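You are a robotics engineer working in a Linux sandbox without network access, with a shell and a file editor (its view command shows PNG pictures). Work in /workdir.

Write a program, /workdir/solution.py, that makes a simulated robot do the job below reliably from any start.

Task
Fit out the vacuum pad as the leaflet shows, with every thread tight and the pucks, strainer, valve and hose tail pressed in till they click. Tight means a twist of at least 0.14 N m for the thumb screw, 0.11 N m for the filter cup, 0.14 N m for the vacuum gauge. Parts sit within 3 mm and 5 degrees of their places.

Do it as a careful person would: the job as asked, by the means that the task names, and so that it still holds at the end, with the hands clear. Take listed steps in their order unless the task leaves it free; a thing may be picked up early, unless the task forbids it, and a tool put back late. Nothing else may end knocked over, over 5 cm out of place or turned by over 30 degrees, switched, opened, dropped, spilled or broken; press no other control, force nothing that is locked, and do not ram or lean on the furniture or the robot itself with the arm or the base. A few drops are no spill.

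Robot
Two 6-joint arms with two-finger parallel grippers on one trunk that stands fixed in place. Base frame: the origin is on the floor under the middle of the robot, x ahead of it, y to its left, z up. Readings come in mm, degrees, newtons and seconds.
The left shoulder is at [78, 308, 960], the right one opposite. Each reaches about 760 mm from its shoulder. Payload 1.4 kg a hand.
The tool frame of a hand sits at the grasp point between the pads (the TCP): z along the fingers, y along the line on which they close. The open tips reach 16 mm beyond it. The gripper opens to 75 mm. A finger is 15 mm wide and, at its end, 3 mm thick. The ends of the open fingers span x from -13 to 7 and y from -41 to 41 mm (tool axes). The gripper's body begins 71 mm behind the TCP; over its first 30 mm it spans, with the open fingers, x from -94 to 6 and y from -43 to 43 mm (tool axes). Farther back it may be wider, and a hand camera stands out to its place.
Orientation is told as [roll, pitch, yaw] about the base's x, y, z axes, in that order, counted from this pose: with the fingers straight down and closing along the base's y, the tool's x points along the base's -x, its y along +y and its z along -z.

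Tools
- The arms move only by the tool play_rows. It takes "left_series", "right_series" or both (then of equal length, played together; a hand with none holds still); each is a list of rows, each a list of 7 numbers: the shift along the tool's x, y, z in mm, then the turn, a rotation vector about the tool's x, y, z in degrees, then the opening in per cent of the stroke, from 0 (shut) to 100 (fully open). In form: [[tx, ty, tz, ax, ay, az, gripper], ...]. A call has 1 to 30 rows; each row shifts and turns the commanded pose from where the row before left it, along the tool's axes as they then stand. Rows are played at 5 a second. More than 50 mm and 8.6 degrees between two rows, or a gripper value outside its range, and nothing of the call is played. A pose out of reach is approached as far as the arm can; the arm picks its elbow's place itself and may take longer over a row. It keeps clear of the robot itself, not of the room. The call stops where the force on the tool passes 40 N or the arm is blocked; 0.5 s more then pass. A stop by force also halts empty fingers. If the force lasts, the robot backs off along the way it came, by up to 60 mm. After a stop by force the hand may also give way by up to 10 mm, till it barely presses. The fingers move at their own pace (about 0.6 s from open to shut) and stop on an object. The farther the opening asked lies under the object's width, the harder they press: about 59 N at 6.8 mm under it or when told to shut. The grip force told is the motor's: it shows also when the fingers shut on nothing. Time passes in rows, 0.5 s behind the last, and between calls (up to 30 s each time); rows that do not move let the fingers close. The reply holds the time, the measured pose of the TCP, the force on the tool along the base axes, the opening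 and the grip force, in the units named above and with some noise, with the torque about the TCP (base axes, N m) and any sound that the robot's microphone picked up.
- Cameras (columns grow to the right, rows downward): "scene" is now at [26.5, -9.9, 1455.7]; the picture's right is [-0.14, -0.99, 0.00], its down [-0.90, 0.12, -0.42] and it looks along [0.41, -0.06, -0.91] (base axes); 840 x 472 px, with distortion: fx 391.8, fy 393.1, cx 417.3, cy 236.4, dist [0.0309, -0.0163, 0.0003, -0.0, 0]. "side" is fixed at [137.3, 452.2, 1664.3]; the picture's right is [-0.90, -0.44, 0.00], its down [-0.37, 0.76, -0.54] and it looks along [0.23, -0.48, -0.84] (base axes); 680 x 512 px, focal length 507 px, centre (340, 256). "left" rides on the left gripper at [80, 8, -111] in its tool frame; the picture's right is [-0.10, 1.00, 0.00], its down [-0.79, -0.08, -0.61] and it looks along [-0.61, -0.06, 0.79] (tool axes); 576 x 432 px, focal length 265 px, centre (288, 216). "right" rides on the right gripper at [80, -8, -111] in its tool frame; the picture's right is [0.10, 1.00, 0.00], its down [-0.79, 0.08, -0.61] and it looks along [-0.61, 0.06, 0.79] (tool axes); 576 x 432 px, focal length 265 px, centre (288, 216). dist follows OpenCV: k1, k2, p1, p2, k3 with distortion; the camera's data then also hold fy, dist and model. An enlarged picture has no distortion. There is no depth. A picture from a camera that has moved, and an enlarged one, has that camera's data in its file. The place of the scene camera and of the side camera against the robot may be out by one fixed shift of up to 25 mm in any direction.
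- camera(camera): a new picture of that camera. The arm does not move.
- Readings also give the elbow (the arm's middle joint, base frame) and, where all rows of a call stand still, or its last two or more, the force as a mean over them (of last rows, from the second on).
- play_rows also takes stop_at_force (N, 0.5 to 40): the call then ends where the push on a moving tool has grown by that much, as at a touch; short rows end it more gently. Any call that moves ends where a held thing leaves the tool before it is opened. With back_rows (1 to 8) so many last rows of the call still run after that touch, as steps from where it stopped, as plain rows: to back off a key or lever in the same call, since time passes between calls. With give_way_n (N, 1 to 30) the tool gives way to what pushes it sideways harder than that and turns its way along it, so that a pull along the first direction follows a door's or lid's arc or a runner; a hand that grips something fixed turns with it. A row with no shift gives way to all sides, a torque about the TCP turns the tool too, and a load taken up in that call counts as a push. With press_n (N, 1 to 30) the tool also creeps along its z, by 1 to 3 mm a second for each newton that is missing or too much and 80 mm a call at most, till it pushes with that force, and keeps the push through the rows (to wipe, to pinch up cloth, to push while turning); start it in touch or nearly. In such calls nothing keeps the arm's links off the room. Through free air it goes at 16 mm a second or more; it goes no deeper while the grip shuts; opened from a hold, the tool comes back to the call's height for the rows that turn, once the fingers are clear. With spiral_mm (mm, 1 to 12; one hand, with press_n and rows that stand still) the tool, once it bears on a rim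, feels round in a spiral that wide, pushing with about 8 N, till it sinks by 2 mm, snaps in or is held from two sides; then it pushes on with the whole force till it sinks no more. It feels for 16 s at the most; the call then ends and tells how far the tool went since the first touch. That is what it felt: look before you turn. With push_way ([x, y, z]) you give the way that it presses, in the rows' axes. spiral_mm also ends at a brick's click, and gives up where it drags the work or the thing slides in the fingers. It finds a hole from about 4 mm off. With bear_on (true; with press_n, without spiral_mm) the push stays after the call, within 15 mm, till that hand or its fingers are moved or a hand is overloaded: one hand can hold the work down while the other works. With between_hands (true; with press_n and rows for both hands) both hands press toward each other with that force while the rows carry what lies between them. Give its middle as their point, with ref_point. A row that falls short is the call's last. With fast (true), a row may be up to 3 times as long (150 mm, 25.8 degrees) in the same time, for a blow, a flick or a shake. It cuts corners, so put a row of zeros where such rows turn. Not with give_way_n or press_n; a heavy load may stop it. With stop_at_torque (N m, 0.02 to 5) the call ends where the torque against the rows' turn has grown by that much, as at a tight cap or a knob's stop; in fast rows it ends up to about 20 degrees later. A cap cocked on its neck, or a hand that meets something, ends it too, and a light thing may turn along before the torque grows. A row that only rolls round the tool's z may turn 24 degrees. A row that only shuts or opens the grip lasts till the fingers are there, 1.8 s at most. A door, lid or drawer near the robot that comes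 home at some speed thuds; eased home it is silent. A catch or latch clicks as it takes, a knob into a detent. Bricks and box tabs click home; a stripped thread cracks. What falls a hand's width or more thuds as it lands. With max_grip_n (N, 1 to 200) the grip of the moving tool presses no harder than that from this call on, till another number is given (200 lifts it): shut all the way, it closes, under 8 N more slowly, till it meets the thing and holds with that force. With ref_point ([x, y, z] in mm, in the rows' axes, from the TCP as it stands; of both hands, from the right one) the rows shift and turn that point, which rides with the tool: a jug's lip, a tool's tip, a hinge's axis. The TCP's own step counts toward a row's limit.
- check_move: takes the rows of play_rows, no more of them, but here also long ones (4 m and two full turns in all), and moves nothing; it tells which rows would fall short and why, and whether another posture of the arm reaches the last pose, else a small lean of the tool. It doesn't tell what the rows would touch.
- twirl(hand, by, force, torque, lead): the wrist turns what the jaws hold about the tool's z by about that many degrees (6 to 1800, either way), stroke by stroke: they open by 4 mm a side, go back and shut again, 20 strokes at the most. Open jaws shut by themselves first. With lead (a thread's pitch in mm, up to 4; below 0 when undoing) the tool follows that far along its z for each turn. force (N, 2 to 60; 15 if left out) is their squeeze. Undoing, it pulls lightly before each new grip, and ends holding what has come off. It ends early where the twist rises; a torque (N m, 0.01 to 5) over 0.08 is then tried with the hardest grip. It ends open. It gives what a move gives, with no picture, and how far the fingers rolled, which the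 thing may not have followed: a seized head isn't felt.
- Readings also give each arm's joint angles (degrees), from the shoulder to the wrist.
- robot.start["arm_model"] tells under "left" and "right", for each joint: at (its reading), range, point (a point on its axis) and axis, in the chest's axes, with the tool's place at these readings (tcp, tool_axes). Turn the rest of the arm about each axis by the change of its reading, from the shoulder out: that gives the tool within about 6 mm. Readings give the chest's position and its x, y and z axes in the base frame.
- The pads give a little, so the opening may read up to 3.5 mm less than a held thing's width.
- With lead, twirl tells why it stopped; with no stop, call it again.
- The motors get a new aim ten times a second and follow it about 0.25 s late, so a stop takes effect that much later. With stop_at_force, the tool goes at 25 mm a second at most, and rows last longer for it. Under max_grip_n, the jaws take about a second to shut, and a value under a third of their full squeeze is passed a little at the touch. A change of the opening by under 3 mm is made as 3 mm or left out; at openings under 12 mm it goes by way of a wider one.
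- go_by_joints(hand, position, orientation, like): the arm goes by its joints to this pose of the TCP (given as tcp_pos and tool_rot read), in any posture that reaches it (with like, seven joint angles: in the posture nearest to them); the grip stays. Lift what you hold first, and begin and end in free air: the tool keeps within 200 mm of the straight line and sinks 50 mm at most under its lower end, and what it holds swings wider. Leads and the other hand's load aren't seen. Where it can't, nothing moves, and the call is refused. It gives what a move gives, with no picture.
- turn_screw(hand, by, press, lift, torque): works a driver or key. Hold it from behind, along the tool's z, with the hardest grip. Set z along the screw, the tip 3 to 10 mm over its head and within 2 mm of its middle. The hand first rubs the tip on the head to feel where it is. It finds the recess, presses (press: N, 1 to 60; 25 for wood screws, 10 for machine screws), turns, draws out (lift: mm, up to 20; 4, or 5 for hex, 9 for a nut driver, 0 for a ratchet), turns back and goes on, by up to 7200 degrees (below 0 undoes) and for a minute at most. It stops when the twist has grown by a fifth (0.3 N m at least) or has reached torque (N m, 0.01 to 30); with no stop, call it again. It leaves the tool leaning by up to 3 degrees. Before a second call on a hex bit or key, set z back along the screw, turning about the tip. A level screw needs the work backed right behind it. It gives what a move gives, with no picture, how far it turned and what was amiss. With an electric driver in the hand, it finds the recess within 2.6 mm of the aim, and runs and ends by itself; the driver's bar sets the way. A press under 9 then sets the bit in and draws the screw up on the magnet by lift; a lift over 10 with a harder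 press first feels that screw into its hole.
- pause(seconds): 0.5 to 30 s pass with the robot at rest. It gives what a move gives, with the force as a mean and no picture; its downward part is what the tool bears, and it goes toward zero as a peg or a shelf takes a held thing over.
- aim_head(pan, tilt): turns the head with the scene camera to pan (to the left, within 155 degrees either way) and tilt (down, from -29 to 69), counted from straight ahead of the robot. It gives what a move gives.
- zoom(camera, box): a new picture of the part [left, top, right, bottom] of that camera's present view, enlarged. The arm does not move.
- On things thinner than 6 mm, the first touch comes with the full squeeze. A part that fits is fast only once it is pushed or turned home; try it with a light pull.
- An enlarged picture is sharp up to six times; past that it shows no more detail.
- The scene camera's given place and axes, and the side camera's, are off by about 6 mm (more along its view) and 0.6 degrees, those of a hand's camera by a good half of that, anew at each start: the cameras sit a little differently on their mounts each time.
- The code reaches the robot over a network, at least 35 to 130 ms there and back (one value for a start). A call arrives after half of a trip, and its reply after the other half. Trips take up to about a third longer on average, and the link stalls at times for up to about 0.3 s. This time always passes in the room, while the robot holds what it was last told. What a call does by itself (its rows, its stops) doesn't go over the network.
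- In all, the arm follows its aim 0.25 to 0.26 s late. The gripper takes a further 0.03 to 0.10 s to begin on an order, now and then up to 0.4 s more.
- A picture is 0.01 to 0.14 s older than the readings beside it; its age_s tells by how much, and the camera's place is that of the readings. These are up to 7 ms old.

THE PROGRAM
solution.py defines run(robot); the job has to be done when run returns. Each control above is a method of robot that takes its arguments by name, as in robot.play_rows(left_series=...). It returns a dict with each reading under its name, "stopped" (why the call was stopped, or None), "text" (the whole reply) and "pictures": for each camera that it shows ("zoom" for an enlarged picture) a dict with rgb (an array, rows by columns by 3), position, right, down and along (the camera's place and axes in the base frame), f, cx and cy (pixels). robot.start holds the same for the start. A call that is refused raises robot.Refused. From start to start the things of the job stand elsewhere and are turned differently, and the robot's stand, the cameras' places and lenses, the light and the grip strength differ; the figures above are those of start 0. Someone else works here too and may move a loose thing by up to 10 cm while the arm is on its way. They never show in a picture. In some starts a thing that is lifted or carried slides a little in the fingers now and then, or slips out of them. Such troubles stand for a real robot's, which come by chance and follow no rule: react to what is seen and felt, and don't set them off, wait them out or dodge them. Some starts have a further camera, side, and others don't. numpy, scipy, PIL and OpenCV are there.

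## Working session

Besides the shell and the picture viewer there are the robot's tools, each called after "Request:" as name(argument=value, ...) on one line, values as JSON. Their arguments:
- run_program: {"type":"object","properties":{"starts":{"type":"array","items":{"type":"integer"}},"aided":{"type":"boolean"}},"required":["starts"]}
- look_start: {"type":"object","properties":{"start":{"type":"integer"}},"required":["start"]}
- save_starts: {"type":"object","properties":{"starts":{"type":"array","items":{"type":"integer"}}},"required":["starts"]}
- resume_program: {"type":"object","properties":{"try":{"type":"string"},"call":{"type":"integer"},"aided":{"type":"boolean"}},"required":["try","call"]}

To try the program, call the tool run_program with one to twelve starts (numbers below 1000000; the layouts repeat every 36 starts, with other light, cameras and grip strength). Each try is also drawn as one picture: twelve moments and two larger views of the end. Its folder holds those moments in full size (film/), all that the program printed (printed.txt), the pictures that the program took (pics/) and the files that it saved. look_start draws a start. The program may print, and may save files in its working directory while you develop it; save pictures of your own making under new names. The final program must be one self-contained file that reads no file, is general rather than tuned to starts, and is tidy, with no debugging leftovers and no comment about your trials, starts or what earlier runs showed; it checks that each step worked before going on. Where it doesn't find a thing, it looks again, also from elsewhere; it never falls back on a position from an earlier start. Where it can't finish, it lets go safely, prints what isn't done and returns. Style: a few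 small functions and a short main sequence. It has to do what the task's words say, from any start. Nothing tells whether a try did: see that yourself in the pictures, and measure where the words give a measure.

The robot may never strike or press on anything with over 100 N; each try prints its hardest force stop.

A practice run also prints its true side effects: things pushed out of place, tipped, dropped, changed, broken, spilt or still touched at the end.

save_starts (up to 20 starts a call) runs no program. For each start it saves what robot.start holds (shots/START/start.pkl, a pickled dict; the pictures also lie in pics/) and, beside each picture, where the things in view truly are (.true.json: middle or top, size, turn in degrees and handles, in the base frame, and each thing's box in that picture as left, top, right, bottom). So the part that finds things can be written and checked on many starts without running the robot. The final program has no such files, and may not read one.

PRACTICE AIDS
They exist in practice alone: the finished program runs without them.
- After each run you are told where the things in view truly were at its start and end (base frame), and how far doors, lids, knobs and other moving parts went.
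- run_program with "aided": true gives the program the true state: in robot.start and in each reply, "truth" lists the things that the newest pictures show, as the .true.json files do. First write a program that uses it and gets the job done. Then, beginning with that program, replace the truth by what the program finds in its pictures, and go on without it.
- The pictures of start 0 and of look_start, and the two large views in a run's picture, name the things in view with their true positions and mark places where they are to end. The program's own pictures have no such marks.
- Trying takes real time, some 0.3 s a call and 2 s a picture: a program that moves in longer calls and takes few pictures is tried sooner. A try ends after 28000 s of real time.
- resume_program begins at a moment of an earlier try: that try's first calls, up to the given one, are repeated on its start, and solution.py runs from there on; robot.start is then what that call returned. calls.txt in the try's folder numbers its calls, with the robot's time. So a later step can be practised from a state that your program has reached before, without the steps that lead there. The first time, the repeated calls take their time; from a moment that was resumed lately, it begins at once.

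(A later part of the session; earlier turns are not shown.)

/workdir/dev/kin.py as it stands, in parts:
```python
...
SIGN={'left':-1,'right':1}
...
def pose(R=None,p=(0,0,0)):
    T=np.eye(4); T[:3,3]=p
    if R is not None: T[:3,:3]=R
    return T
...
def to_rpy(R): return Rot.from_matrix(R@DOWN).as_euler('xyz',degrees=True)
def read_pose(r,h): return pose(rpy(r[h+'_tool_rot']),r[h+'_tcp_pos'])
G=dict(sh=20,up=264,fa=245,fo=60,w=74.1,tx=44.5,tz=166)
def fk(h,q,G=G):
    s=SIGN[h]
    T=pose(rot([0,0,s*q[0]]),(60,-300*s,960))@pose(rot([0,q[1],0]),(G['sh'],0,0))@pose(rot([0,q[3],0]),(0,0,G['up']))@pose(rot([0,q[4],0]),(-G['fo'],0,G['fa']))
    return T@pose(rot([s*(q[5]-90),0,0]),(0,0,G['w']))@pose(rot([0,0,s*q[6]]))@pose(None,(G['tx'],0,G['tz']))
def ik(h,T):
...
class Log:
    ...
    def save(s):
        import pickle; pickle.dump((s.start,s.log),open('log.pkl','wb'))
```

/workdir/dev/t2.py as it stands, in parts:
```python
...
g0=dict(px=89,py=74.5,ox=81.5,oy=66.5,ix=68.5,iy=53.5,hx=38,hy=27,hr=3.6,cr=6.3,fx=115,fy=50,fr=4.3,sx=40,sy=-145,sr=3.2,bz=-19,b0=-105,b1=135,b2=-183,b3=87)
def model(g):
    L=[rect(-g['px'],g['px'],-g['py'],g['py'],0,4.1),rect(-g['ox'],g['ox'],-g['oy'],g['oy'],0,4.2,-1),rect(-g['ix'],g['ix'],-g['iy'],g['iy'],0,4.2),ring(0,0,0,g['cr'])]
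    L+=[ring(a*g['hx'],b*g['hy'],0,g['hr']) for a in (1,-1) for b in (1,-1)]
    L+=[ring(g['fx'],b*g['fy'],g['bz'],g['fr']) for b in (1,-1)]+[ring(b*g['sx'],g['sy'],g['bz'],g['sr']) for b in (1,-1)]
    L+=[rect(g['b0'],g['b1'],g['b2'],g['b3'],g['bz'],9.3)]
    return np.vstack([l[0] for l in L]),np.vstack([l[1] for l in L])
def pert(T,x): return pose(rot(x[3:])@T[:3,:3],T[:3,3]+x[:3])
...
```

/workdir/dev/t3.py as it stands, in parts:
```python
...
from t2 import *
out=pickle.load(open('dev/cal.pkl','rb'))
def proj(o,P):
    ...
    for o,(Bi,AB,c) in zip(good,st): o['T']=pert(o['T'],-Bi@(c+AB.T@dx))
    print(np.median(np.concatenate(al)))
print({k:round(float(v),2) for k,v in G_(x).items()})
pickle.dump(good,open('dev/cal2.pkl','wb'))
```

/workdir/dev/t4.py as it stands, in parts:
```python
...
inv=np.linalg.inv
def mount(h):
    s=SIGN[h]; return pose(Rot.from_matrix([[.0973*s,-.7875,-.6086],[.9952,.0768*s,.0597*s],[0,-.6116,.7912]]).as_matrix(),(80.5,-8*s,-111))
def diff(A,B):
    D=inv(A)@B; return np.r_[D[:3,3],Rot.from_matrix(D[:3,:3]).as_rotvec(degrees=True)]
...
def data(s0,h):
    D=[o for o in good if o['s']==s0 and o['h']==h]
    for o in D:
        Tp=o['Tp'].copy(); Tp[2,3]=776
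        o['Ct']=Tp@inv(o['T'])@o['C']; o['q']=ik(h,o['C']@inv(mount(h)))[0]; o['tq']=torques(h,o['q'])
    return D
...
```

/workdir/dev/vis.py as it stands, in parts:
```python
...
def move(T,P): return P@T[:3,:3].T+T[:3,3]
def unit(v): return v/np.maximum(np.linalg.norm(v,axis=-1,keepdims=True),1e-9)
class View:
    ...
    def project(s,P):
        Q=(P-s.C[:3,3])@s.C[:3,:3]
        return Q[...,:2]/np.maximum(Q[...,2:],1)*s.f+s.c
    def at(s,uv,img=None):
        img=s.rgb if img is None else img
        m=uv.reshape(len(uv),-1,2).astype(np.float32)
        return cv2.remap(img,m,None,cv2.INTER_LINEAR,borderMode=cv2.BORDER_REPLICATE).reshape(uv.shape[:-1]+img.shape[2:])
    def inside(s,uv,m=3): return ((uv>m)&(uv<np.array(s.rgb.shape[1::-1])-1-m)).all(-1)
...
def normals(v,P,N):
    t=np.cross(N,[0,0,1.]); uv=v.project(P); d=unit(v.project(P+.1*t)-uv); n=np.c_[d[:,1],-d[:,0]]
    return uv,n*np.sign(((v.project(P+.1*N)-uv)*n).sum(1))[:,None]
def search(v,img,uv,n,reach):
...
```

```bash
cd /workdir; export OMP_NUM_THREADS=1; cat > dev/t5.py <<'E'
import sys,pickle; sys.path.insert(0,'/workdir/dev')
from t2 import *
gam=float(sys.argv[1])
good=pickle.load(open('dev/cal2.pkl','rb'))
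g=dict(g0); g.update(px=89.4,py=74.8,ox=82,oy=67,ix=68,iy=53,fx=114,bz=-17.5,b0=-106,b1=134)
P0=model(g0)[0]; J=np.stack([(model({**g0,k:g0[k]+1e-6})[0]-P0)/1e-6 for k in g0],-1); N=model(g0)[1]
P=P0+J@(np.array([g[k]-g0[k] for k in g0]))
out=[]
for s0 in (8,4,5):
    st,log=pickle.load(open(f'runs/005_start{s0}/log.pkl','rb'))
    pics=[r['pictures'][k['camera']] for n,k,r in log if n=='camera']
    for o in good:
        if o['s']!=s0: continue
        p=[p for p in pics if np.allclose(p['position'],o['C'][:3,3])]
        p=p[0]; v=View(p); grey=v.rgb.mean(2); img=cv2.GaussianBlur((p['rgb'].astype(np.float32).mean(2)/200)**gam,(0,0),.6); T=o['T']
        for reach in (2,2):
            W=move(T,P); uv,n=normals(v,W,N@T[:3,:3].T); d,st=search(v,img,uv,n,reach)
            ok=v.inside(uv)&(st>.012)&(v.at(uv+n*d[:,None]-2*n,grey)>70); tgt=uv+n*d[:,None]
            s=least_squares(lambda x:((v.project(move(pert(T,x),P[ok]))-tgt[ok])*n[ok]).sum(1),np.zeros(6),loss='cauchy',f_scale=.3,max_nfev=6); T=pert(T,s.x)
        out.append({**o,'T':T,'ok':ok,'tgt':tgt,'n':n})
pickle.dump(out,open(f'dev/cal_{gam}.pkl','wb'))
E
sed -i "s#dev/cal.pkl#'+sys.argv[1]+'#; s#dev/cal2.pkl#'+sys.argv[1]+'2#; s/    print(np.median(np.concatenate(al)))/print(np.median(np.concatenate(al)))/" dev/t3.py
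(python3 dev/t5.py 1; python3 dev/t3.py dev/cal_1.0.pkl) & (python3 dev/t5.py 2.2; python3 dev/t3.py dev/cal_2.2.pkl); wait
```

```text
0.10726974966938121
{'px': 89.54, 'py': 74.92, 'ox': 81.69, 'oy': 66.65, 'ix': 68.45, 'iy': 53.46, 'hx': 38.05, 'hy': 27.03, 'hr': 2.94, 'cr': 5.63, 'fx': 114.18, 'fy': 50.06, 'fr': 4.11, 'sx': 40.06, 'sy': -145.23, 'sr': 2.71, 'bz': -17.24, 'b0': -105.9, 'b2': -183.16, 'b1': 134.1, 'b3': 86.84}
0.07868053371475184
{'px': 89.46, 'py': 74.83, 'ox': 81.78, 'oy': 66.74, 'ix': 68.46, 'iy': 53.47, 'hx': 38.08, 'hy': 27.05, 'hr': 3.21, 'cr': 5.86, 'fx': 114.25, 'fy': 50.09, 'fr': 4.42, 'sx': 40.09, 'sy': -145.33, 'sr': 3.03, 'bz': -17.23, 'b0': -105.89, 'b2': -183.17, 'b1': 134.11, 'b3': 86.83}
```

```bash
cd /workdir; export OMP_NUM_THREADS=1; sed -i "s#dev/cal2.pkl#dev/cal_2.2.pkl2#; s/Tp\[2,3\]=776/Tp[2,3]=777; Tp[0,3]=416; o['T'][:3,3]=o['C'][:3,3]+(o['T'][:3,3]-o['C'][:3,3])*.998/" dev/t4.py
cat > dev/t6.py <<'E'
from t4 import *
for s0 in (8,5):
  for h in SIGN:
    D=data(s0,h)
    D=[o for o in D]
    dq=np.array([ik(h,o['Ct']@inv(mount(h)))[0]-o['q'] if ik(h,o['Ct']@inv(mount(h))) else np.full(7,np.nan) for o in D])[:,[0,1,3,4,5,6]]
    print(s0,h)
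    for o,d in list(zip(D,dq))[5:31 if s0==8 else 20]: print(o['q'][[0,1,3,4,5,6]].round(1),d)
E
cd dev; sed -i "s#'dev/#'/workdir/dev/#" t4.py; python3 t6.py
```

```text
8 left
[ 50.3  39.4  80.6  43.1 103.5   1.8] [-0.02  1.33 -1.72  1.77  0.59 -6.05]
[ 52.1  22.8 101.6  32.6 101.4 -93.9] [-0.92  0.9  -1.    1.41 -0.2  -6.92]
[ 38.4  43.2  63.5  70.   79.  -79.3] [-0.32  1.3  -2.22  2.    0.33 -6.36]
[36.5 34.9 72.3 62.6 83.  77.3] [ 0.51  2.72 -4.65  3.39  0.9  -5.79]
[36.3 32.9 75.5 61.2 83.  77.3] [ 0.5   2.51 -4.28  3.22  0.91 -5.76]
[36.6 35.1 70.  63.  83.1 77.7] [ 0.24  2.79 -4.94  3.56  0.96 -5.78]
[36.4 34.9 72.4 62.4 83.1 77.6] [ 0.43  2.8  -4.76  3.44  0.95 -5.72]
[36.3 34.9 72.3 62.4 83.1 74.3] [ 0.46  2.7  -4.64  3.38  0.94 -5.67]
[36.3 34.6 72.6 62.1 83.2 77.2] [ 0.46  2.7  -4.65  3.38  0.95 -5.74]
[ 49.9  32.8  77.7  57.7  96.5 -47.9] [-0.42  0.91 -1.1   1.4   0.2  -6.38]
[ 39.5  49.7  51.1  74.6  85.7 100.6] [ 0.22  4.96 -9.21  5.85  0.83 -6.  ]
[ 42.5  21.7 103.4  32.3  86.5 -69.6] [-0.57  0.77 -0.77  1.28  0.08 -6.52]
[ 55.   49.8  50.3  67.9 110.  -19.7] [-0.18  1.65 -2.46  2.08  0.35 -6.34]
[ 49.9  32.   88.8  45.1  96.3 -60.5] [-0.26  0.76 -0.91  1.41  0.19 -6.5 ]
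[ 25.5  44.9  78.8  49.   63.8 103.3] [ 0.19  2.37 -4.9   3.89  0.78 -6.02]
[ 59.5  60.6  49.6  76.3 120.  -73.4] [-0.72  1.39 -2.55  2.02  0.12 -6.65]
[ 52.6  13.9 111.5  31.8  95.5 -69.2] [-0.45  0.74 -0.61  1.11  0.04 -6.84]
[ 65.7  61.1  43.2  77.  125.9 -99.9] [-0.87  2.02 -3.85  2.76  0.   -6.91]
[ 65.7  64.8  36.3  80.4 126.  -99.9] [-0.95  2.44 -4.72  3.19 -0.06 -6.94]
[  65.6   59.8   47.8   75.2  126.  -100.1] [-0.82  1.76 -3.16  2.52 -0.04 -6.91]
[  65.7   60.4   43.7   76.8  126.  -100.1] [-0.94  1.94 -3.76  2.73 -0.03 -6.97]
[  65.7   60.5   46.1   75.7  126.3 -104.1] [-0.92  1.88 -3.42  2.56 -0.03 -6.95]
[  65.7   60.6   43.6   76.6  126.3 -100.7] [-0.89  2.06 -3.98  2.86 -0.04 -7.04]
[  60.9   44.9   66.2   61.4  112.3 -108.4] [-0.69  1.41 -2.31  2.21 -0.06 -6.94]
[  43.9   45.9   66.1   57.7   79.9 -111.6] [-0.82  1.73 -2.84  2.63  0.24 -6.69]
[ 44.   59.   40.4  69.9 100.6  27.2] [ 0.15  3.83 -7.06  4.66  0.7  -5.82]
8 right
[25.1 25.6 89.1 50.5 70.1 11.4] [ 1.88 -0.68  0.55 -1.18  3.9  -0.64]
[  49.1   26.1  103.2   33.2  102.9 -103.5] [ 1.84 -0.02 -0.21 -0.79  3.25 -0.62]
[ 14.4  27.1 102.5  42.7  63.   92. ] [ 1.68 -0.74  0.73 -0.97  3.38 -0.9 ]
[ 14.4  27.4 100.4  43.4  63.   92.1] [ 1.66 -0.79  0.73 -0.96  3.38 -0.92]
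[ 14.4  26.3 104.8  41.8  63.   92.1] [ 1.63 -0.77  0.8  -1.    3.34 -0.93]
[ 14.4  26.4 103.5  42.2  63.   92.1] [ 1.63 -0.81  0.73 -0.89  3.32 -0.98]
[ 14.4  26.3 103.5  42.2  62.9  96. ] [ 1.64 -0.79  0.78 -0.98  3.33 -0.93]
[ 14.4  26.3 102.8  42.9  63.   92.5] [ 1.65 -0.79  0.77 -0.99  3.33 -0.89]
[ 53.5  37.9  68.4  69.7 114.9  27.1] [ 2.01  0.57 -1.09  0.12  3.68 -0.35]
[ 39.5  23.8 105.5  32.   86.6 -57.4] [ 2.05 -0.25  0.1  -1.09  3.79 -0.56]
[29.5 40.4 73.3 66.7 93.9 79.3] [ 1.73 -0.54  0.45 -0.65  3.15 -0.74]
[ 32.   56.4  45.8  80.7  89.9 -45.5] [ 1.49 -0.71  0.92 -1.71  3.26 -0.67]
[ 41.6  19.9 106.3  37.7  98.9   9. ] [ 2.09 -0.1  -0.26 -0.48  3.94 -0.54]
[ 39.3  50.6  54.5  83.1 106.1  99.1] [ 1.78 -0.1  -0.14 -0.48  2.98 -0.56]
[ 33.6   5.9 119.4  36.   85.3 -99.4] [ 2.34 -0.65  0.31 -1.09  3.44 -0.21]
[ 44.7  14.3 101.6  51.4  98.5 -74.8] [ 2.03 -0.19 -0.1  -0.88  3.4  -0.38]
[ 44.9  14.2 102.9  51.   98.5 -74.6] [ 2.01 -0.13 -0.15 -0.84  3.38 -0.41]
[ 44.7  15.9  99.1  52.   98.5 -74.6] [ 2.28 -0.21 -0.08 -0.87  3.43 -0.34]
[ 44.8  15.8 100.6  51.7  98.5 -74.6] [ 2.13 -0.11 -0.16 -0.87  3.42 -0.35]
[ 44.8  15.7 100.7  51.7  98.6 -71.2] [ 2.13 -0.09 -0.19 -0.84  3.43 -0.4 ]
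[ 44.8  15.7 100.8  51.5  98.6 -74.3] [ 2.13 -0.16 -0.11 -0.84  3.43 -0.3 ]
[ 35.   31.2  76.8  59.7  89.8 -83.5] [ 1.94 -0.65  0.56 -1.28  3.26 -0.56]
[ 35.3  42.5  73.7  60.7  81.5 -75.1] [ 1.61 -0.59  0.63 -1.55  3.3  -0.62]
[ 28.2   8.2 122.1  23.3  86.9  46.1] [ 2.1  -0.63  0.2  -0.41  3.89 -0.65]
[ 33.7  39.5  67.8  65.1  83.2 -88.7] [ 1.58 -0.67  0.77 -1.53  3.22 -0.58]
[ 20.3  55.1  44.6  80.3  68.  -14.7] [ 1.55 -1.53  2.35 -2.46  3.54 -0.76]
5 left
[ 40.7  24.2 104.5  32.5 100.2  -7.3] [-0.54  3.22 -4.21  4.13  1.7  -5.54]
[  41.1    7.7  121.2   26.5   97.  -104.1] [-0.22  2.56 -2.15  2.46  1.62 -5.33]
[ 27.6  30.6  84.2  64.2  79.  -90.3] [ 0.77  2.98 -4.23  3.9   2.16 -4.6 ]
[ 27.6  32.2  81.8  64.9  79.  -90.2] [ 0.73  3.13 -4.59  4.13  2.14 -4.62]
[ 27.7  30.5  86.3  63.7  79.  -90.1] [ 0.72  3.04 -4.12  3.91  2.15 -4.61]
[ 27.7  30.5  84.6  64.   79.  -90.1] [ 0.73  3.01 -4.33  3.98  2.17 -4.61]
[ 27.6  30.5  84.6  64.   79.  -93.8] [ 0.77  2.97 -4.17  3.95  2.14 -4.55]
[ 27.6  30.5  84.5  64.2  78.9 -90.1] [ 0.77  3.07 -4.42  4.06  2.16 -4.6 ]
[ 35.   39.   64.5  81.5  90.1 -89.9] [ 0.25  3.53 -5.36  4.26  1.94 -4.88]
[ 41.7  38.8  67.3  79.7 108.   87.3] [-0.82  3.49 -5.23  4.41  1.82 -5.89]
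[24.3 23.2 89.4 58.3 81.8 66.3] [-0.06  3.56 -4.31  4.23  1.89 -5.4 ]
[ 39.5  15.4 101.9  48.4  94.1 -57.9] [-0.14  2.93 -3.24  3.17  1.87 -5.22]
[ 39.7  34.4  78.8  67.6  92.6 -69.9] [-0.04  3.21 -4.58  3.98  2.12 -5.07]
[ 38.9  37.3  75.9  68.5  92.6 -64.5] [ 0.36  3.34 -4.87  4.11  2.11 -5.06]
[29.2 35.6 77.3 65.1 85.7 90.6] [-0.12  3.56 -5.01  4.89  1.85 -5.57]
5 right
[37.3 32.  88.1 35.3 81.1 43.7] [-0.46  2.08 -2.84  4.03  0.43 -3.78]
[36.  28.1 99.2 31.3 80.5 26.6] [-0.52  2.08 -2.72  3.96  0.45 -3.8 ]
[37.7 47.5 66.5 51.4 80.5 72. ] [-0.75  2.45 -3.93  4.54  0.42 -3.69]
[38.  49.5 62.6 53.3 80.6 72.3] [-0.73  2.54 -4.11  4.63  0.46 -3.67]
[37.7 47.9 68.5 51.  80.6 72.2] [-0.44  2.39 -3.57  4.35  0.44 -3.61]
[37.9 47.8 66.1 51.6 80.6 72.2] [-0.64  2.41 -3.79  4.44  0.43 -3.66]
[37.8 47.9 67.1 51.1 80.7 76.1] [-0.58  2.38 -3.66  4.4   0.44 -3.66]
[37.9 47.8 67.  51.2 80.8 73. ] [-0.66  2.42 -3.8   4.47  0.44 -3.61]
[37.8 46.7 53.2 73.1 79.9 93.9] [-0.5   3.02 -4.57  4.55  0.65 -3.42]
[43.3 35.3 86.9 40.6 97.9 18.1] [-0.91  2.16 -2.91  3.93  0.29 -3.78]
[ 42.4  51.4  47.   77.1  85.5 110.3] [-0.32  3.45 -5.8   5.18  0.67 -3.45]
[ 33.2  38.   70.2  64.3  70.6 -41. ] [-0.31  3.02 -4.56  4.84  0.95 -3.54]
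[46.8 33.1 78.8 48.7 93.6 63.2] [-0.8   2.14 -2.53  3.54  0.29 -3.88]
[ 62.6  50.   55.3  74.4 116.1 -68.6] [-0.9   3.31 -4.71  4.38  1.09 -3.58]
[ 52.   57.1  38.6  79.9  99.  -42.3] [ -0.69   5.9  -10.33   7.71   0.91  -3.58]
```

```bash
cd /workdir/dev; export OMP_NUM_THREADS=1; cat > t7.py <<'E'
from t4 import *
J6=[0,1,3,4,5,6]
def jac(h,q):
    T=fk(h,q); return np.stack([diff(T,fk(h,q+1e-3*np.eye(7)[j]))/1e-3 for j in J6],1)
def links(h,q):
    T=fk(h,q); return np.stack([diff(T,fk(h,q,{**G,k:G[k]+1e-3}))/1e-3 for k in ('sh','up','fa','w')],1)
def base(h,q):
    T=fk(h,q); B=pose(None,(430,0,777)); return np.stack([diff(T,B@pose(rot(e[3:]*1e-3),e[:3]*1e-3)@inv(B)@T)/1e-3 for e in np.eye(6)],1)
def feats(h,o,kinds):
    q=o['q'];t=o['tq'];J=o['J'];F=[J,np.eye(6)];a=np.radians(q[J6])
    if 'g' in kinds: F.append(np.c_[J[:,1]*t[0],J[:,1]*t[1],J[:,1]*t[3],J[:,2]*t[1],J[:,2]*t[3],J[:,3]*t[3],J[:,3]*t[4],J[:,4]*t[5],J[:,4]*t[6],J[:,5]*t[7]])
    if 'l' in kinds: F.append(J*a)
    for k in '12345':
        if k in kinds: F+=[J*np.sin(int(k)*a),J*np.cos(int(k)*a)]
    if 'L' in kinds: F.append(o['L'])
    if 'b' in kinds: F.append(o['B'])
    return np.hstack(F)
W=np.array([1,1,1,4,4,4.])
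if __name__=='__main__':
 for s0 in (8,4,5):
  for h in SIGN:
    D=data(s0,h)
    for o in D: o['J']=jac(h,o['q']); o['L']=links(h,o['q']); o['B']=base(h,o['q']); o['e']=diff(o['C']@inv(mount(h)),o['Ct']@inv(mount(h)))
    print(s0,h)
    for kinds in ('','b','gb','glb','g1b','g2b','g3b','g12b','g12Lb','g1234Lb'):
        A=np.vstack([feats(h,o,kinds)*W[:,None] for o in D]); y=np.concatenate([o['e']*W for o in D]); w=np.ones(len(y))
        for it in range(5):
            x=np.linalg.solve(A.T@(A*w[:,None])+.01*np.eye(A.shape[1]),A.T@(w*y)); r=y-A@x; w=1/(1+(r/1.)**2)
        print('   %-8s'%kinds,A.shape[1],np.median(np.abs(r.reshape(-1,6)/W),0)*1.48)
E
python3 t7.py
```

```text
8 left
            12 [1.24 2.22 1.07 0.1  0.09 0.18]
   b        18 [0.72 0.37 0.37 0.06 0.06 0.17]
   gb       28 [0.72 0.4  0.35 0.05 0.06 0.13]
   glb      34 [0.73 0.38 0.34 0.05 0.05 0.11]
   g1b      40 [0.72 0.36 0.35 0.05 0.05 0.12]
   g2b      40 [0.73 0.35 0.36 0.05 0.05 0.12]
   g3b      40 [0.73 0.38 0.35 0.05 0.05 0.11]
   g12b     52 [0.74 0.36 0.33 0.04 0.05 0.11]
   g12Lb    56 [0.73 0.37 0.36 0.04 0.05 0.11]
   g1234Lb  80 [0.71 0.33 0.34 0.04 0.05 0.08]
8 right
            12 [1.17 0.82 0.44 0.18 0.14 0.14]
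   b        18 [0.75 0.4  0.24 0.09 0.07 0.14]
   gb       28 [0.58 0.36 0.26 0.05 0.06 0.14]
   glb      34 [0.56 0.37 0.23 0.05 0.05 0.11]
   g1b      40 [0.67 0.31 0.26 0.04 0.07 0.09]
   g2b      40 [0.69 0.27 0.26 0.04 0.07 0.13]
   g3b      40 [0.68 0.3  0.28 0.04 0.06 0.15]
   g12b     52 [0.62 0.34 0.23 0.04 0.06 0.09]
   g12Lb    56 [0.67 0.3  0.2  0.04 0.05 0.09]
   g1234Lb  80 [0.63 0.32 0.2  0.03 0.05 0.09]
4 left
            12 [1.08 0.9  0.88 0.09 0.1  0.14]
   b        18 [0.61 0.29 0.47 0.06 0.07 0.16]
   gb       28 [0.6  0.28 0.4  0.07 0.06 0.14]
   glb      34 [0.59 0.26 0.4  0.07 0.05 0.1 ]
   g1b      40 [0.57 0.31 0.4  0.07 0.06 0.12]
   g2b      40 [0.63 0.3  0.41 0.07 0.04 0.13]
   g3b      40 [0.61 0.29 0.39 0.07 0.04 0.1 ]
   g12b     52 [0.64 0.29 0.4  0.07 0.04 0.09]
   g12Lb    56 [0.62 0.29 0.4  0.06 0.04 0.09]
   g1234Lb  80 [0.57 0.3  0.36 0.06 0.05 0.09]
4 right
            12 [1.83 0.87 1.08 0.15 0.09 0.13]
   b        18 [0.63 0.38 0.36 0.12 0.08 0.14]
   gb       28 [0.56 0.35 0.32 0.08 0.06 0.13]
   glb      34 [0.56 0.33 0.32 0.06 0.07 0.12]
   g1b      40 [0.58 0.31 0.3  0.05 0.05 0.09]
   g2b      40 [0.57 0.35 0.29 0.05 0.05 0.12]
   g3b      40 [0.56 0.34 0.28 0.05 0.05 0.13]
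   g12b     52 [0.63 0.33 0.32 0.05 0.05 0.09]
   g12Lb    56 [0.59 0.33 0.31 0.06 0.05 0.09]
   g1234Lb  80 [0.6  0.3  0.29 0.05 0.05 0.09]
5 left
            12 [2.33 2.94 2.07 0.29 0.22 0.21]
   b        18 [1.31 0.55 0.57 0.2  0.11 0.22]
   gb       28 [1.17 0.49 0.49 0.06 0.06 0.21]
   glb      34 [1.08 0.35 0.47 0.08 0.05 0.19]
   g1b      40 [1.07 0.47 0.45 0.07 0.06 0.17]
   g2b      40 [1.09 0.43 0.45 0.06 0.05 0.18]
   g3b      40 [1.06 0.42 0.45 0.06 0.05 0.19]
   g12b     52 [1.11 0.42 0.45 0.06 0.05 0.16]
   g12Lb    56 [1.14 0.39 0.47 0.06 0.06 0.16]
   g1234Lb  80 [1.03 0.36 0.45 0.06 0.05 0.13]
5 right
            12 [1.64 1.54 0.7  0.13 0.14 0.2 ]
   b        18 [1.12 0.51 0.45 0.06 0.05 0.17]
   gb       28 [1.07 0.37 0.36 0.06 0.06 0.17]
   glb      34 [0.96 0.35 0.35 0.05 0.06 0.13]
   g1b      40 [0.94 0.36 0.37 0.05 0.05 0.12]
   g2b      40 [0.98 0.37 0.37 0.05 0.05 0.13]
   g3b      40 [1.01 0.39 0.39 0.05 0.05 0.13]
   g12b     52 [0.96 0.35 0.39 0.05 0.05 0.12]
   g12Lb    56 [0.9  0.33 0.37 0.05 0.04 0.12]
   g1234Lb  80 [0.86 0.35 0.34 0.05 0.04 0.11]
```

```bash
cd /workdir/dev; export OMP_NUM_THREADS=1; cat > t8.py <<'E'
from t7 import *
for s0 in (8,4,5):
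  for h in SIGN:
    D=data(s0,h)
    for o in D: o['J']=jac(h,o['q']); o['L']=links(h,o['q']); o['B']=base(h,o['q']); o['e']=diff(o['C']@inv(mount(h)),o['Ct']@inv(mount(h)))
    A=np.vstack([feats(h,o,'gb')*W[:,None] for o in D]); y=np.concatenate([o['e']*W for o in D]); w=np.ones(len(y))
    for it in range(5):
        x=np.linalg.solve(A.T@(A*w[:,None])+.1*np.eye(A.shape[1]),A.T@(w*y)); r=y-A@x; w=1/(1+(r/1.)**2)
    print(s0,h,'off',x[:6],'mount',x[6:12],'\n  g',x[12:22],'base',x[22:], 'given',np.median([diff(mount(h),inv(read_pose(o['r'],h))@o['C']) for o in D],0),D[0]['f'])
    if s0==5 and h=='left':
        for o,rr in list(zip(D,r.reshape(-1,6)/W))[:32]: print(o['q'][J6].round(0),rr,diff(read_pose(o['r'],h),o['C']@inv(mount(h)))[:3],round(np.linalg.norm(o['C'][:3,3]-o['T'][:3,3])))
E
python3 t8.py
```

```text
8 left off [-0.47  0.28 -0.08  1.06 -0.12 -2.99] mount [ 1.97 -0.22  0.27 -0.2  -0.23  3.16] 
  g [ 0.01 -0.24 -0.67 -0.03  0.86  0.18  0.08 -0.15 -0.02 -0.22] base [ 4.58 -3.6  -0.14  0.66 -0.03 -0.26] given [ 1.08 -0.45 -0.32  0.04 -0.05  0.03] 264.9
8 right off [ 1.46  0.02  0.23 -0.64  2.82 -1.18] mount [-0.67 -1.15 -1.72  0.36 -0.15 -0.3 ] 
  g [ 0.24  0.11  0.24 -0.47 -0.6   1.03  0.    0.41 -0.02  0.14] base [ 0.71  0.89  1.2   0.01 -0.61 -0.6 ] given [-0.1  -0.17  0.03  0.04 -0.01  0.05] 264.9
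4 left off [-1.42 -0.03  0.84  0.11 -2.16 -1.94] mount [-1.44  0.61  1.71  0.28 -0.09  1.47] 
  g [ 0.21 -0.03 -0.09 -0.24 -0.04  0.64  0.17 -0.24 -0.16 -0.13] base [ 1.45 -0.84  1.47  0.56 -0.62 -0.78] given [-0.8  -1.5   0.13 -0.03  0.06  0.  ] 264.9
4 right off [-0.71  0.41  0.55  1.15 -0.17 -0.97] mount [ 7.2  -1.13  0.07 -0.2  -0.18 -0.11] 
  g [ 0.16 -0.23  0.22 -0.22 -0.4   1.04 -0.12  0.18 -0.21  0.2 ] base [ 3.87  2.92  0.53 -0.53 -0.5   0.71] given [-0.13  0.09  0.34 -0.09  0.04 -0.  ] 264.9
5 left off [-0.14  0.68 -0.97  2.53  1.7  -3.02] mount [-1.29  1.9   1.24 -0.26  0.61  1.56] 
  g [ 0.17 -1.14 -0.13  1.35  0.51  0.84  0.46 -0.22 -0.43  0.23] base [ 8.53 -6.77 -2.33  0.32  0.33 -0.85] given [-1.95  0.59  0.55 -0.01  0.06  0.01] 264.9
[ 43.  36.  84.  54. 103. -16.] [ 0.04  0.15 -0.71  0.09  0.08  0.05] [ 0.83 -1.74 -0.14] 226
[ 49.  32.  87.  53. 114. -72.] [ 0.64 -0.44  0.79  0.18  0.1  -0.13] [-1.43 -1.95 -0.59] 268
[ 39.  27.  88.  58.  93. -94.] [-1.27 -0.02  0.24  0.09 -0.    0.07] [-1.47 -1.57  0.25] 260
[ 27.  19. 111.  31.  89.  94.] [ 0.7  -0.33 -0.43  0.07  0.02  0.23] [ 0.66  1.88 -0.44] 207
[36. 28. 92. 43. 89. -4.] [-0.38 -0.89  0.32 -0.06  0.04  0.15] [ 1.56 -1.54 -0.12] 223
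[ 41.  24. 105.  32. 100.  -7.] [-0.04  1.22  0.38  0.03 -0.05 -0.17] [ 1.24 -2.22 -0.5 ] 216
[  41.    8.  121.   27.   97. -104.] [ 0.73 -0.04 -0.15 -0.03  0.03 -0.23] [-1.69 -1.12 -0.02] 263
[ 28.  31.  84.  64.  79. -90.] [-1.23  0.05 -0.07  0.02  0.01  0.18] [-1.19 -1.93  0.42] 264
[ 28.  32.  82.  65.  79. -90.] [-1.06  0.36 -0.35  0.03 -0.01  0.17] [-1.48 -1.94  0.6 ] 264
[ 28.  30.  86.  64.  79. -90.] [-0.8  -0.56  0.79  0.22 -0.02  0.12] [-1.22 -1.94  0.49] 256
[ 28.  31.  85.  64.  79. -90.] [-1.02  0.19 -0.35  0.03  0.01  0.16] [-1.35 -2.14  0.56] 263
[ 28.  31.  85.  64.  79. -94.] [-1.26 -0.2   0.12  0.12 -0.01  0.12] [-1.14 -1.63  0.45] 262
[ 28.  31.  84.  64.  79. -90.] [-1.27  0.17 -0.25  0.09  0.    0.17] [-1.15 -2.1   0.71] 263
[ 35.  39.  65.  82.  90. -90.] [ 0.18  0.32 -0.14 -0.12 -0.16 -0.09] [-1.3  -1.81  0.63] 286
[ 42.  39.  67.  80. 108.  87.] [-1.07 -0.32  0.75 -0.09 -0.04 -0.18] [1.3  1.43 0.04] 261
[24. 23. 89. 58. 82. 66.] [ 0.03  0.52  0.45 -0.04 -0.02  0.07] [1.85 1.31 0.05] 278
[ 40.  15. 102.  48.  94. -58.] [ 0.5   0.28 -0.13 -0.03 -0.11 -0.22] [-0.68 -2.   -0.06] 284
[ 40.  34.  79.  68.  93. -70.] [ 1.13  0.64 -0.36 -0.05 -0.01 -0.23] [-1.09 -2.12  0.26] 255
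[ 39.  37.  76.  69.  93. -64.] [-1.53 -0.27 -0.21 -0.09 -0.06  0.17] [-1.03 -1.91  0.36] 250
[29. 36. 77. 65. 86. 91.] [ 0.46  0.54  0.25 -0.19 -0.06  0.19] [0.83 1.68 0.3 ] 247
[  30.   43.   65.   79.   80. -104.] [ 1.28 -0.1  -0.77 -0.08  0.02 -0.14] [-1.45 -1.37  1.14] 250
[  31.   45.   62.   80.   80. -104.] [ 1.34  0.13 -0.48 -0.08  0.04 -0.1 ] [-1.48 -1.5   0.83] 251
[  30.   43.   68.   79.   80. -105.] [-0.06  0.19  0.9   0.11  0.    0.06] [-1.89 -1.61  0.65] 239
[  31.   43.   65.   79.   80. -105.] [ 0.78  0.18 -0.4  -0.04  0.07 -0.02] [-1.89 -1.3   1.02] 250
[  31.   43.   65.   79.   80. -108.] [ 0.74  0.2  -0.09 -0.02  0.   -0.04] [-1.99 -1.4   0.88] 249
[  31.   43.   65.   79.   80. -105.] [ 1.03  0.04 -0.43 -0.04  0.03 -0.03] [-1.69 -1.37  0.82] 249
[ 30.  10. 118.  30.  82. -82.] [-1.7   0.29  0.28 -0.04 -0.24  0.11] [-1.04 -1.92  0.05] 257
[ 47.  28.  87.  50. 108. -28.] [ 0.17  0.8  -0.14 -0.01  0.05 -0.02] [ 0.17 -2.2  -0.37] 262
[ 46.  51.  58.  77. 102. -76.] [-1.15  0.47 -0.52 -0.12  0.04  0.09] [-1.78 -2.08  0.05] 237
[ 39.  17. 110.  37.  94. -71.] [-1.43 -0.31  0.23  0.02 -0.05  0.17] [-0.87 -1.94 -0.49] 244
[21. 51. 55. 75. 69. 26.] [ 0.3  -0.36 -0.01  0.02 -0.08  0.13] [2.23 0.14 0.8 ] 236
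[ 52.  40.  90.  54. 120. -81.] [ 0.5  -0.2   0.86  0.21  0.08 -0.08] [-1.54 -1.53 -0.45] 219
5 right off [-0.96  0.37 -0.63  2.4  -0.17 -2.11] mount [ 0.61 -1.68  0.45 -0.07  0.28 -0.83] 
  g [ 0.   -0.32 -0.4   0.78  0.29  0.7   0.03 -0.1  -0.   -0.03] base [ 6.14  4.69 -0.91 -0.89 -0.38  0.9 ] given [-0.04  0.06  0.3  -0.05  0.03 -0.05] 264.9
```

```bash
cd /workdir; cat > solution.py <<'E'
import sys; sys.path.insert(0,'/workdir/dev')
from vis import *
def run(robot):
    R=Log(robot); rng=np.random.default_rng(1)
    def park(h): R.go_by_joints(hand=h,position=[200,-470*SIGN[h],1000],orientation=[0,0,0])
    for h in SIGN: park(h)
    R.aim_head(pan=0,tilt=45)
    def z(P,half):
        v=View(R.camera(camera='scene')['pictures']['scene']); u=v.project(np.array(P,float)); w=half*v.f/np.linalg.norm(P-v.C[:3,3]); 
        R.zoom(camera='scene',box=[int(u[0]-w*1.78),int(u[1]-w),int(u[0]+w*1.78),int(u[1]+w)])
    z([430,-90,770],120)
    cam=np.array([57,0,1487.]); h='right'
    for name,ax,zz in (('x',0,None),('y',1,None),('-x',0,None)):
        best=None
        for k in range(4000):
            P=rng.uniform([250,-250,950],[560,100,1250]); d=unit(P-cam)*(1 if name=='-x' else -1 if name=='x' else rng.choice([-1,1]))
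            zz=unit(np.cross(d,rng.normal(size=3)))
            M=np.c_[d,np.cross(zz,d),zz] if ax==0 else np.c_[np.cross(d,zz),d,zz]
            T=pose(M,P+M@[10,0,30]); k=ik(h,T)
            if k and (best is None or k[1]>best[0]): best=(k[1],T,k[0],P)
        m,T,q,P=best; print(name,m,q,P)
        if m<0: continue
        R.go_by_joints(hand=h,position=T[:3,3].tolist(),orientation=to_rpy(T[:3,:3]).tolist(),like=q.tolist())
        for g in (100,0):
            R.play_rows(right_series=[[0]*6+[g]]*5); z(move(T,np.array([-10,0,-70])),140); z(move(T,np.array([-10,0,-10])),50)
    park(h); R.save()
E
```

```text
(no output)
```

Request:
run_program(starts=[8], aided=true)

```text
start 8: the program crashed; ended at 8 s after 9 calls; force stops 0; side effects: none; picture: runs/006_start8/film.png
truly, at the start (base frame, mm): vacuum pad middle [430.0, -90.0, 758.0], turned -90.0 degrees; long seal strip middle [429.0, 278.0, 764.0], turned -91.0 degrees; long seal strip middle [460.0, 236.0, 764.0], turned -90.0 degrees; short seal strip middle [460.0, 192.0, 764.0], turned -90.0 degrees; short seal strip middle [460.0, 148.0, 764.0], turned -90.0 degrees; wooden fence middle [460.0, 100.0, 770.0], turned 0.0 degrees; manifold block middle [509.0, -434.0, 778.0], turned -122.0 degrees; filter cartridge middle [382.0, -326.0, 770.0], turned -160.0 degrees; thumb screw middle [320.0, -400.0, 767.0], turned -90.0 degrees; thumb screw middle [320.0, -455.0, 767.0], turned -90.0 degrees; bronze strainer middle [320.0, -345.0, 758.0], turned -90.0 degrees; support puck middle [351.0, 319.0, 748.0], turned -167.0 degrees; support puck middle [398.0, 368.0, 748.0], turned -178.0 degrees; support puck middle [276.0, 77.0, 750.0], turned 90.0 degrees; support puck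 middle [253.0, 189.0, 748.0], turned 16.0 degrees; filter cup middle [428.0, -261.0, 778.0], turned 77.0 degrees
truly, at the end (base frame, mm): vacuum pad middle [430.0, -90.0, 758.0], turned -90.0 degrees; long seal strip middle [429.0, 278.0, 764.0], turned -91.0 degrees; long seal strip middle [460.0, 236.0, 764.0], turned -90.0 degrees; short seal strip middle [460.0, 192.0, 764.0], turned -90.0 degrees; short seal strip middle [460.0, 148.0, 764.0], turned -90.0 degrees; wooden fence middle [460.0, 100.0, 770.0], turned 0.0 degrees; manifold block middle [509.0, -434.0, 778.0], turned -122.0 degrees; filter cartridge middle [382.0, -326.0, 770.0], turned -160.0 degrees; thumb screw middle [320.0, -400.0, 767.0], turned -90.0 degrees; thumb screw middle [320.0, -455.0, 767.0], turned -90.0 degrees; bronze strainer middle [320.0, -345.0, 758.0], turned -90.0 degrees; support puck middle [351.0, 319.0, 748.0], turned -167.0 degrees; support puck middle [398.0, 368.0, 748.0], turned -178.0 degrees; support puck middle [276.0, 77.0, 750.0], turned 90.0 degrees; support puck middle [253.0, 189.0, 748.0], turned 16.0 degrees; filter cup middle [428.0, -261.0, 778.0], turned 77.0 degrees
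x 21.532625578471695 [ 5.07267885e-02 -2.10207914e+01  0.00000000e+00  1.00693153e+02
  6.64673744e+01  2.56969222e+01  8.54598482e+01] [ 270.0621469  -162.35169787 1223.09237228]
refused zoom 870 is not a number from 0 to 840
Traceback (most recent call last):
  File "solution.py", line 25, in run
    R.play_rows(right_series=[[0]*6+[g]]*5); z(move(T,np.array([-10,0,-70])),140); z(move(T,np.array([-10,0,-10])),50)
                                             ~^^^^^^^^^^^^^^^^^^^^^^^^^^^^^^^^^^^
  File "solution.py", line 10, in z
    R.zoom(camera='scene',box=[int(u[0]-w*1.78),int(u[1]-w),int(u[0]+w*1.78),int(u[1]+w)])
    ~~~~~~^^^^^^^^^^^^^^^^^^^^^^^^^^^^^^^^^^^^^^^^^^^^^^^^^^^^^^^^^^^^^^^^^^^^^^^^^^^^^^^^
  File "/workdir/dev/kin.py", line 34, in f
    try: r=getattr(s.r,n)(**k)
           ~~~~~~~~~~~~~~^^^^^
Refused: 870 is not a number from 0 to 840
```

```bash
cd /workdir; sed -i 's/R.zoom(camera=.scene.,box=.*/R.zoom(camera="scene",box=np.clip([u[0]-w*1.78,u[1]-w,u[0]+w*1.78,u[1]+w],0,[840,472,840,472]).astype(int).tolist())/; s/rng.uniform(\[250,-250,950\],\[560,100,1250\])/rng.uniform([380,-120,950],[560,100,1120])/' solution.py
```

```text
(no output)
```

Request:
run_program(starts=[8], aided=true)

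```text
start 8: the program ran to its end; ended at 26 s after 39 calls; force stops 0; side effects: none; picture: runs/007_start8/film.png
truly, at the start (base frame, mm): vacuum pad middle [430.0, -90.0, 758.0], turned -90.0 degrees; long seal strip middle [429.0, 278.0, 764.0], turned -91.0 degrees; long seal strip middle [460.0, 236.0, 764.0], turned -90.0 degrees; short seal strip middle [460.0, 192.0, 764.0], turned -90.0 degrees; short seal strip middle [460.0, 148.0, 764.0], turned -90.0 degrees; wooden fence middle [460.0, 100.0, 770.0], turned 0.0 degrees; manifold block middle [509.0, -434.0, 778.0], turned -122.0 degrees; filter cartridge middle [382.0, -326.0, 770.0], turned -160.0 degrees; thumb screw middle [320.0, -400.0, 767.0], turned -90.0 degrees; thumb screw middle [320.0, -455.0, 767.0], turned -90.0 degrees; bronze strainer middle [320.0, -345.0, 758.0], turned -90.0 degrees; support puck middle [351.0, 319.0, 748.0], turned -167.0 degrees; support puck middle [398.0, 368.0, 748.0], turned -178.0 degrees; support puck middle [276.0, 77.0, 750.0], turned 90.0 degrees; support puck middle [253.0, 189.0, 748.0], turned 16.0 degrees; filter cup middle [428.0, -261.0, 778.0], turned 77.0 degrees
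truly, at the end (base frame, mm): vacuum pad middle [430.0, -90.0, 758.0], turned -90.0 degrees; long seal strip middle [429.0, 278.0, 764.0], turned -91.0 degrees; long seal strip middle [460.0, 236.0, 764.0], turned -90.0 degrees; short seal strip middle [460.0, 192.0, 764.0], turned -90.0 degrees; short seal strip middle [460.0, 148.0, 764.0], turned -90.0 degrees; wooden fence middle [460.0, 100.0, 770.0], turned 0.0 degrees; manifold block middle [509.0, -434.0, 778.0], turned -122.0 degrees; filter cartridge middle [382.0, -326.0, 770.0], turned -160.0 degrees; thumb screw middle [320.0, -400.0, 767.0], turned -90.0 degrees; thumb screw middle [320.0, -455.0, 767.0], turned -90.0 degrees; bronze strainer middle [320.0, -345.0, 758.0], turned -90.0 degrees; support puck middle [351.0, 319.0, 748.0], turned -167.0 degrees; support puck middle [398.0, 368.0, 748.0], turned -178.0 degrees; support puck middle [276.0, 77.0, 750.0], turned 90.0 degrees; support puck middle [253.0, 189.0, 748.0], turned 16.0 degrees; filter cup middle [428.0, -261.0, 778.0], turned 77.0 degrees
x 17.551793101309276 [11.20502214 44.61032106  0.         75.4943453  68.11092869 19.5517931
 48.11833369] [436.61092778 -85.98303493 985.82254044]
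y 30.275561415530838 [ 24.88587175  54.67057653   0.          59.21821623 -53.72619241
  32.27556142  64.5216033 ] [ 544.82632598   69.99313372 1115.33457734]
-x 33.638961275536914 [ 17.05694417  -7.54355148   0.         135.79332519 -43.74478452
  35.63896128 -38.62157619] [ 401.74562308  -92.6577707  1106.68652738]
```

```bash
cd /workdir/dev; cat > t9.py <<'E'
import pickle
from vis import *
G.update(tx=44,tz=166.4,w=74)
st,log=pickle.load(open('../runs/007_start8/log.pkl','rb'))
ims=[]
for n,k,r in log:
    if 'right_tcp_pos' in r: last=r
    if n=='zoom' and last['right_tcp_pos'][0]>300:
        v=View(r['pictures']['zoom']); q=np.array(last['right_joint angles'])+[1.88,-.27,0,.83,-1.58,3.34,-.79]; T=fk('right',q)
        d=(v.C[:3,3]-T[:3,3])@T[:3,:3]; ax=0 if abs(d[0])>abs(d[1]) else 1
        big=v.f<1300; S=2 if big else 5
        a=np.arange(-140*2//S,140*2//S,1/S); z=np.arange(-240,30,1/S) if big else np.arange(-85,23,1/S)
        A,Z=np.meshgrid(a,z); P=np.zeros(A.shape+(3,)); P[...,1-ax]=A; P[...,2]=Z
        im=v.at(v.project(move(T,P)),r['pictures']['zoom']['rgb']); im=(255*(im/255.)**.55).astype(np.uint8); o=im.copy()
        st=50 if big else 10
        for g in range(-250,150,st):
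            u=int((g-a[0])*S); w=int((g-z[0])*S)
            cv2.line(o,(u,0),(u,999),(255,0,0) if g==0 else (0,0,255),1); cv2.line(o,(0,w),(999,w),(255,0,0) if g==0 else (0,0,255),1)
        ims.append(cv2.addWeighted(im,.6,o,.4,0)[:540,:560]); print(d.round(),v.f,im.shape)
cv2.imwrite('../pics/m.png',np.vstack([np.hstack([ims[0],ims[4],ims[8]]),np.hstack([ims[1],ims[5],ims[3]])])[...,::-1])
E
python3 t9.py
```

```text
[621.  36. -73.] 1079.0 (540, 560, 3)
[621.  36. -73.] 2983.0 (540, 560, 3)
[623.  35. -72.] 1079.0 (540, 560, 3)
[623.  35. -72.] 2983.0 (540, 560, 3)
[-27. 608. -38.] 1050.6 (540, 560, 3)
[-27. 608. -38.] 2928.3 (540, 560, 3)
[-26. 607. -38.] 1050.6 (540, 560, 3)
[-26. 607. -38.] 2928.3 (540, 560, 3)
[-529.  -15.  -37.] 889.9 (540, 560, 3)
[-529.  -15.  -37.] 2469.7 (540, 560, 3)
[-528.  -16.  -36.] 889.9 (540, 560, 3)
[-528.  -16.  -36.] 2469.7 (540, 560, 3)
```

View /workdir/pics/m.png

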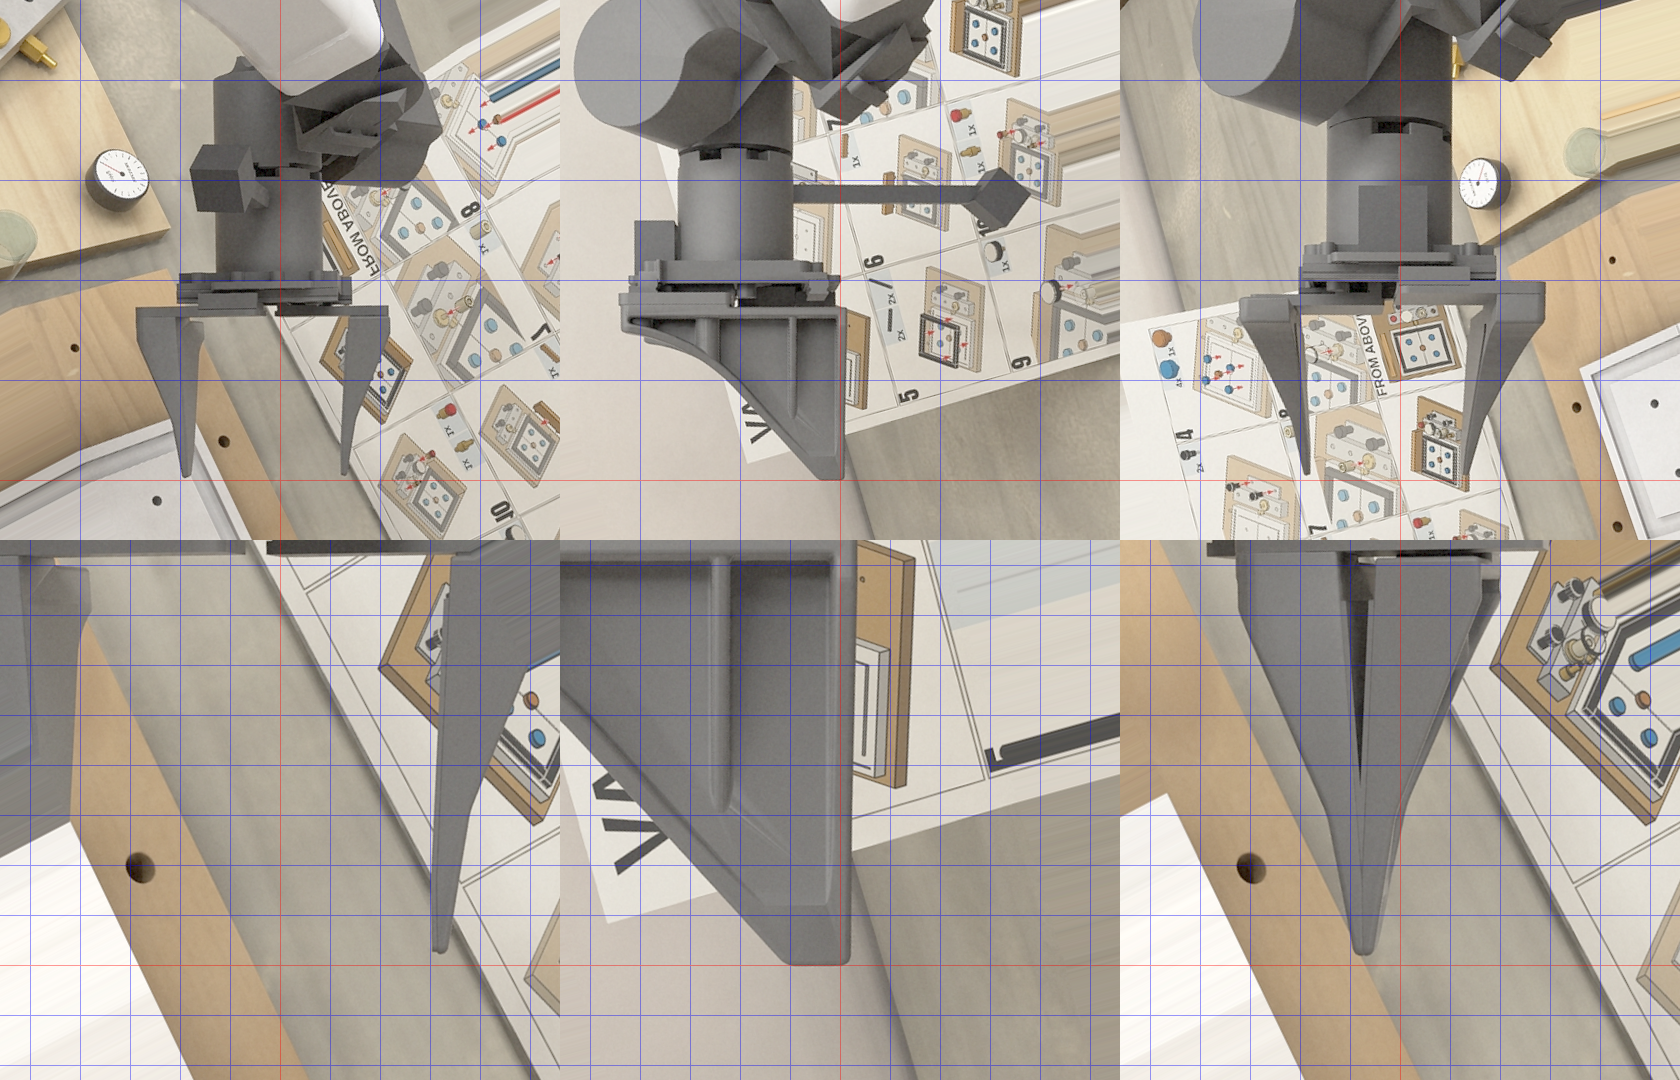

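```bash
cd /workdir; cat > solution.py <<'E'
import sys; sys.path.insert(0,'/workdir/dev')
from vis import *
def run(robot):
    R=Log(robot)
    for h in SIGN: R.go_by_joints(hand=h,position=[170,-470*SIGN[h],1020],orientation=[0,0,0])
    pad=np.array([t['centre'] for t in robot.start['truth'] if t['name']=='vacuum pad'][0])
    R.aim_head(pan=0,tilt=57)
    v=View(R.camera(camera='scene')['pictures']['scene'])
    u=v.project(pad+np.array([[x,y,-18] for x in (-260,230) for y in (-560,540)]))
    lo=np.maximum(u.min(0),0);hi=np.minimum(u.max(0),[840,472])
    w,h=210,118
    nx=int(np.ceil((hi[0]-lo[0]-6)/(w-6)));ny=int(np.ceil((hi[1]-lo[1]-6)/(h-6)))
    for y in np.linspace(lo[1],hi[1]-h,ny):
        for x in np.linspace(lo[0],hi[0]-w,nx):
            R.zoom(camera='scene',box=[int(x),int(y),int(x)+w,int(y)+h])
    R.save()
E
```

```text
(no output)
```

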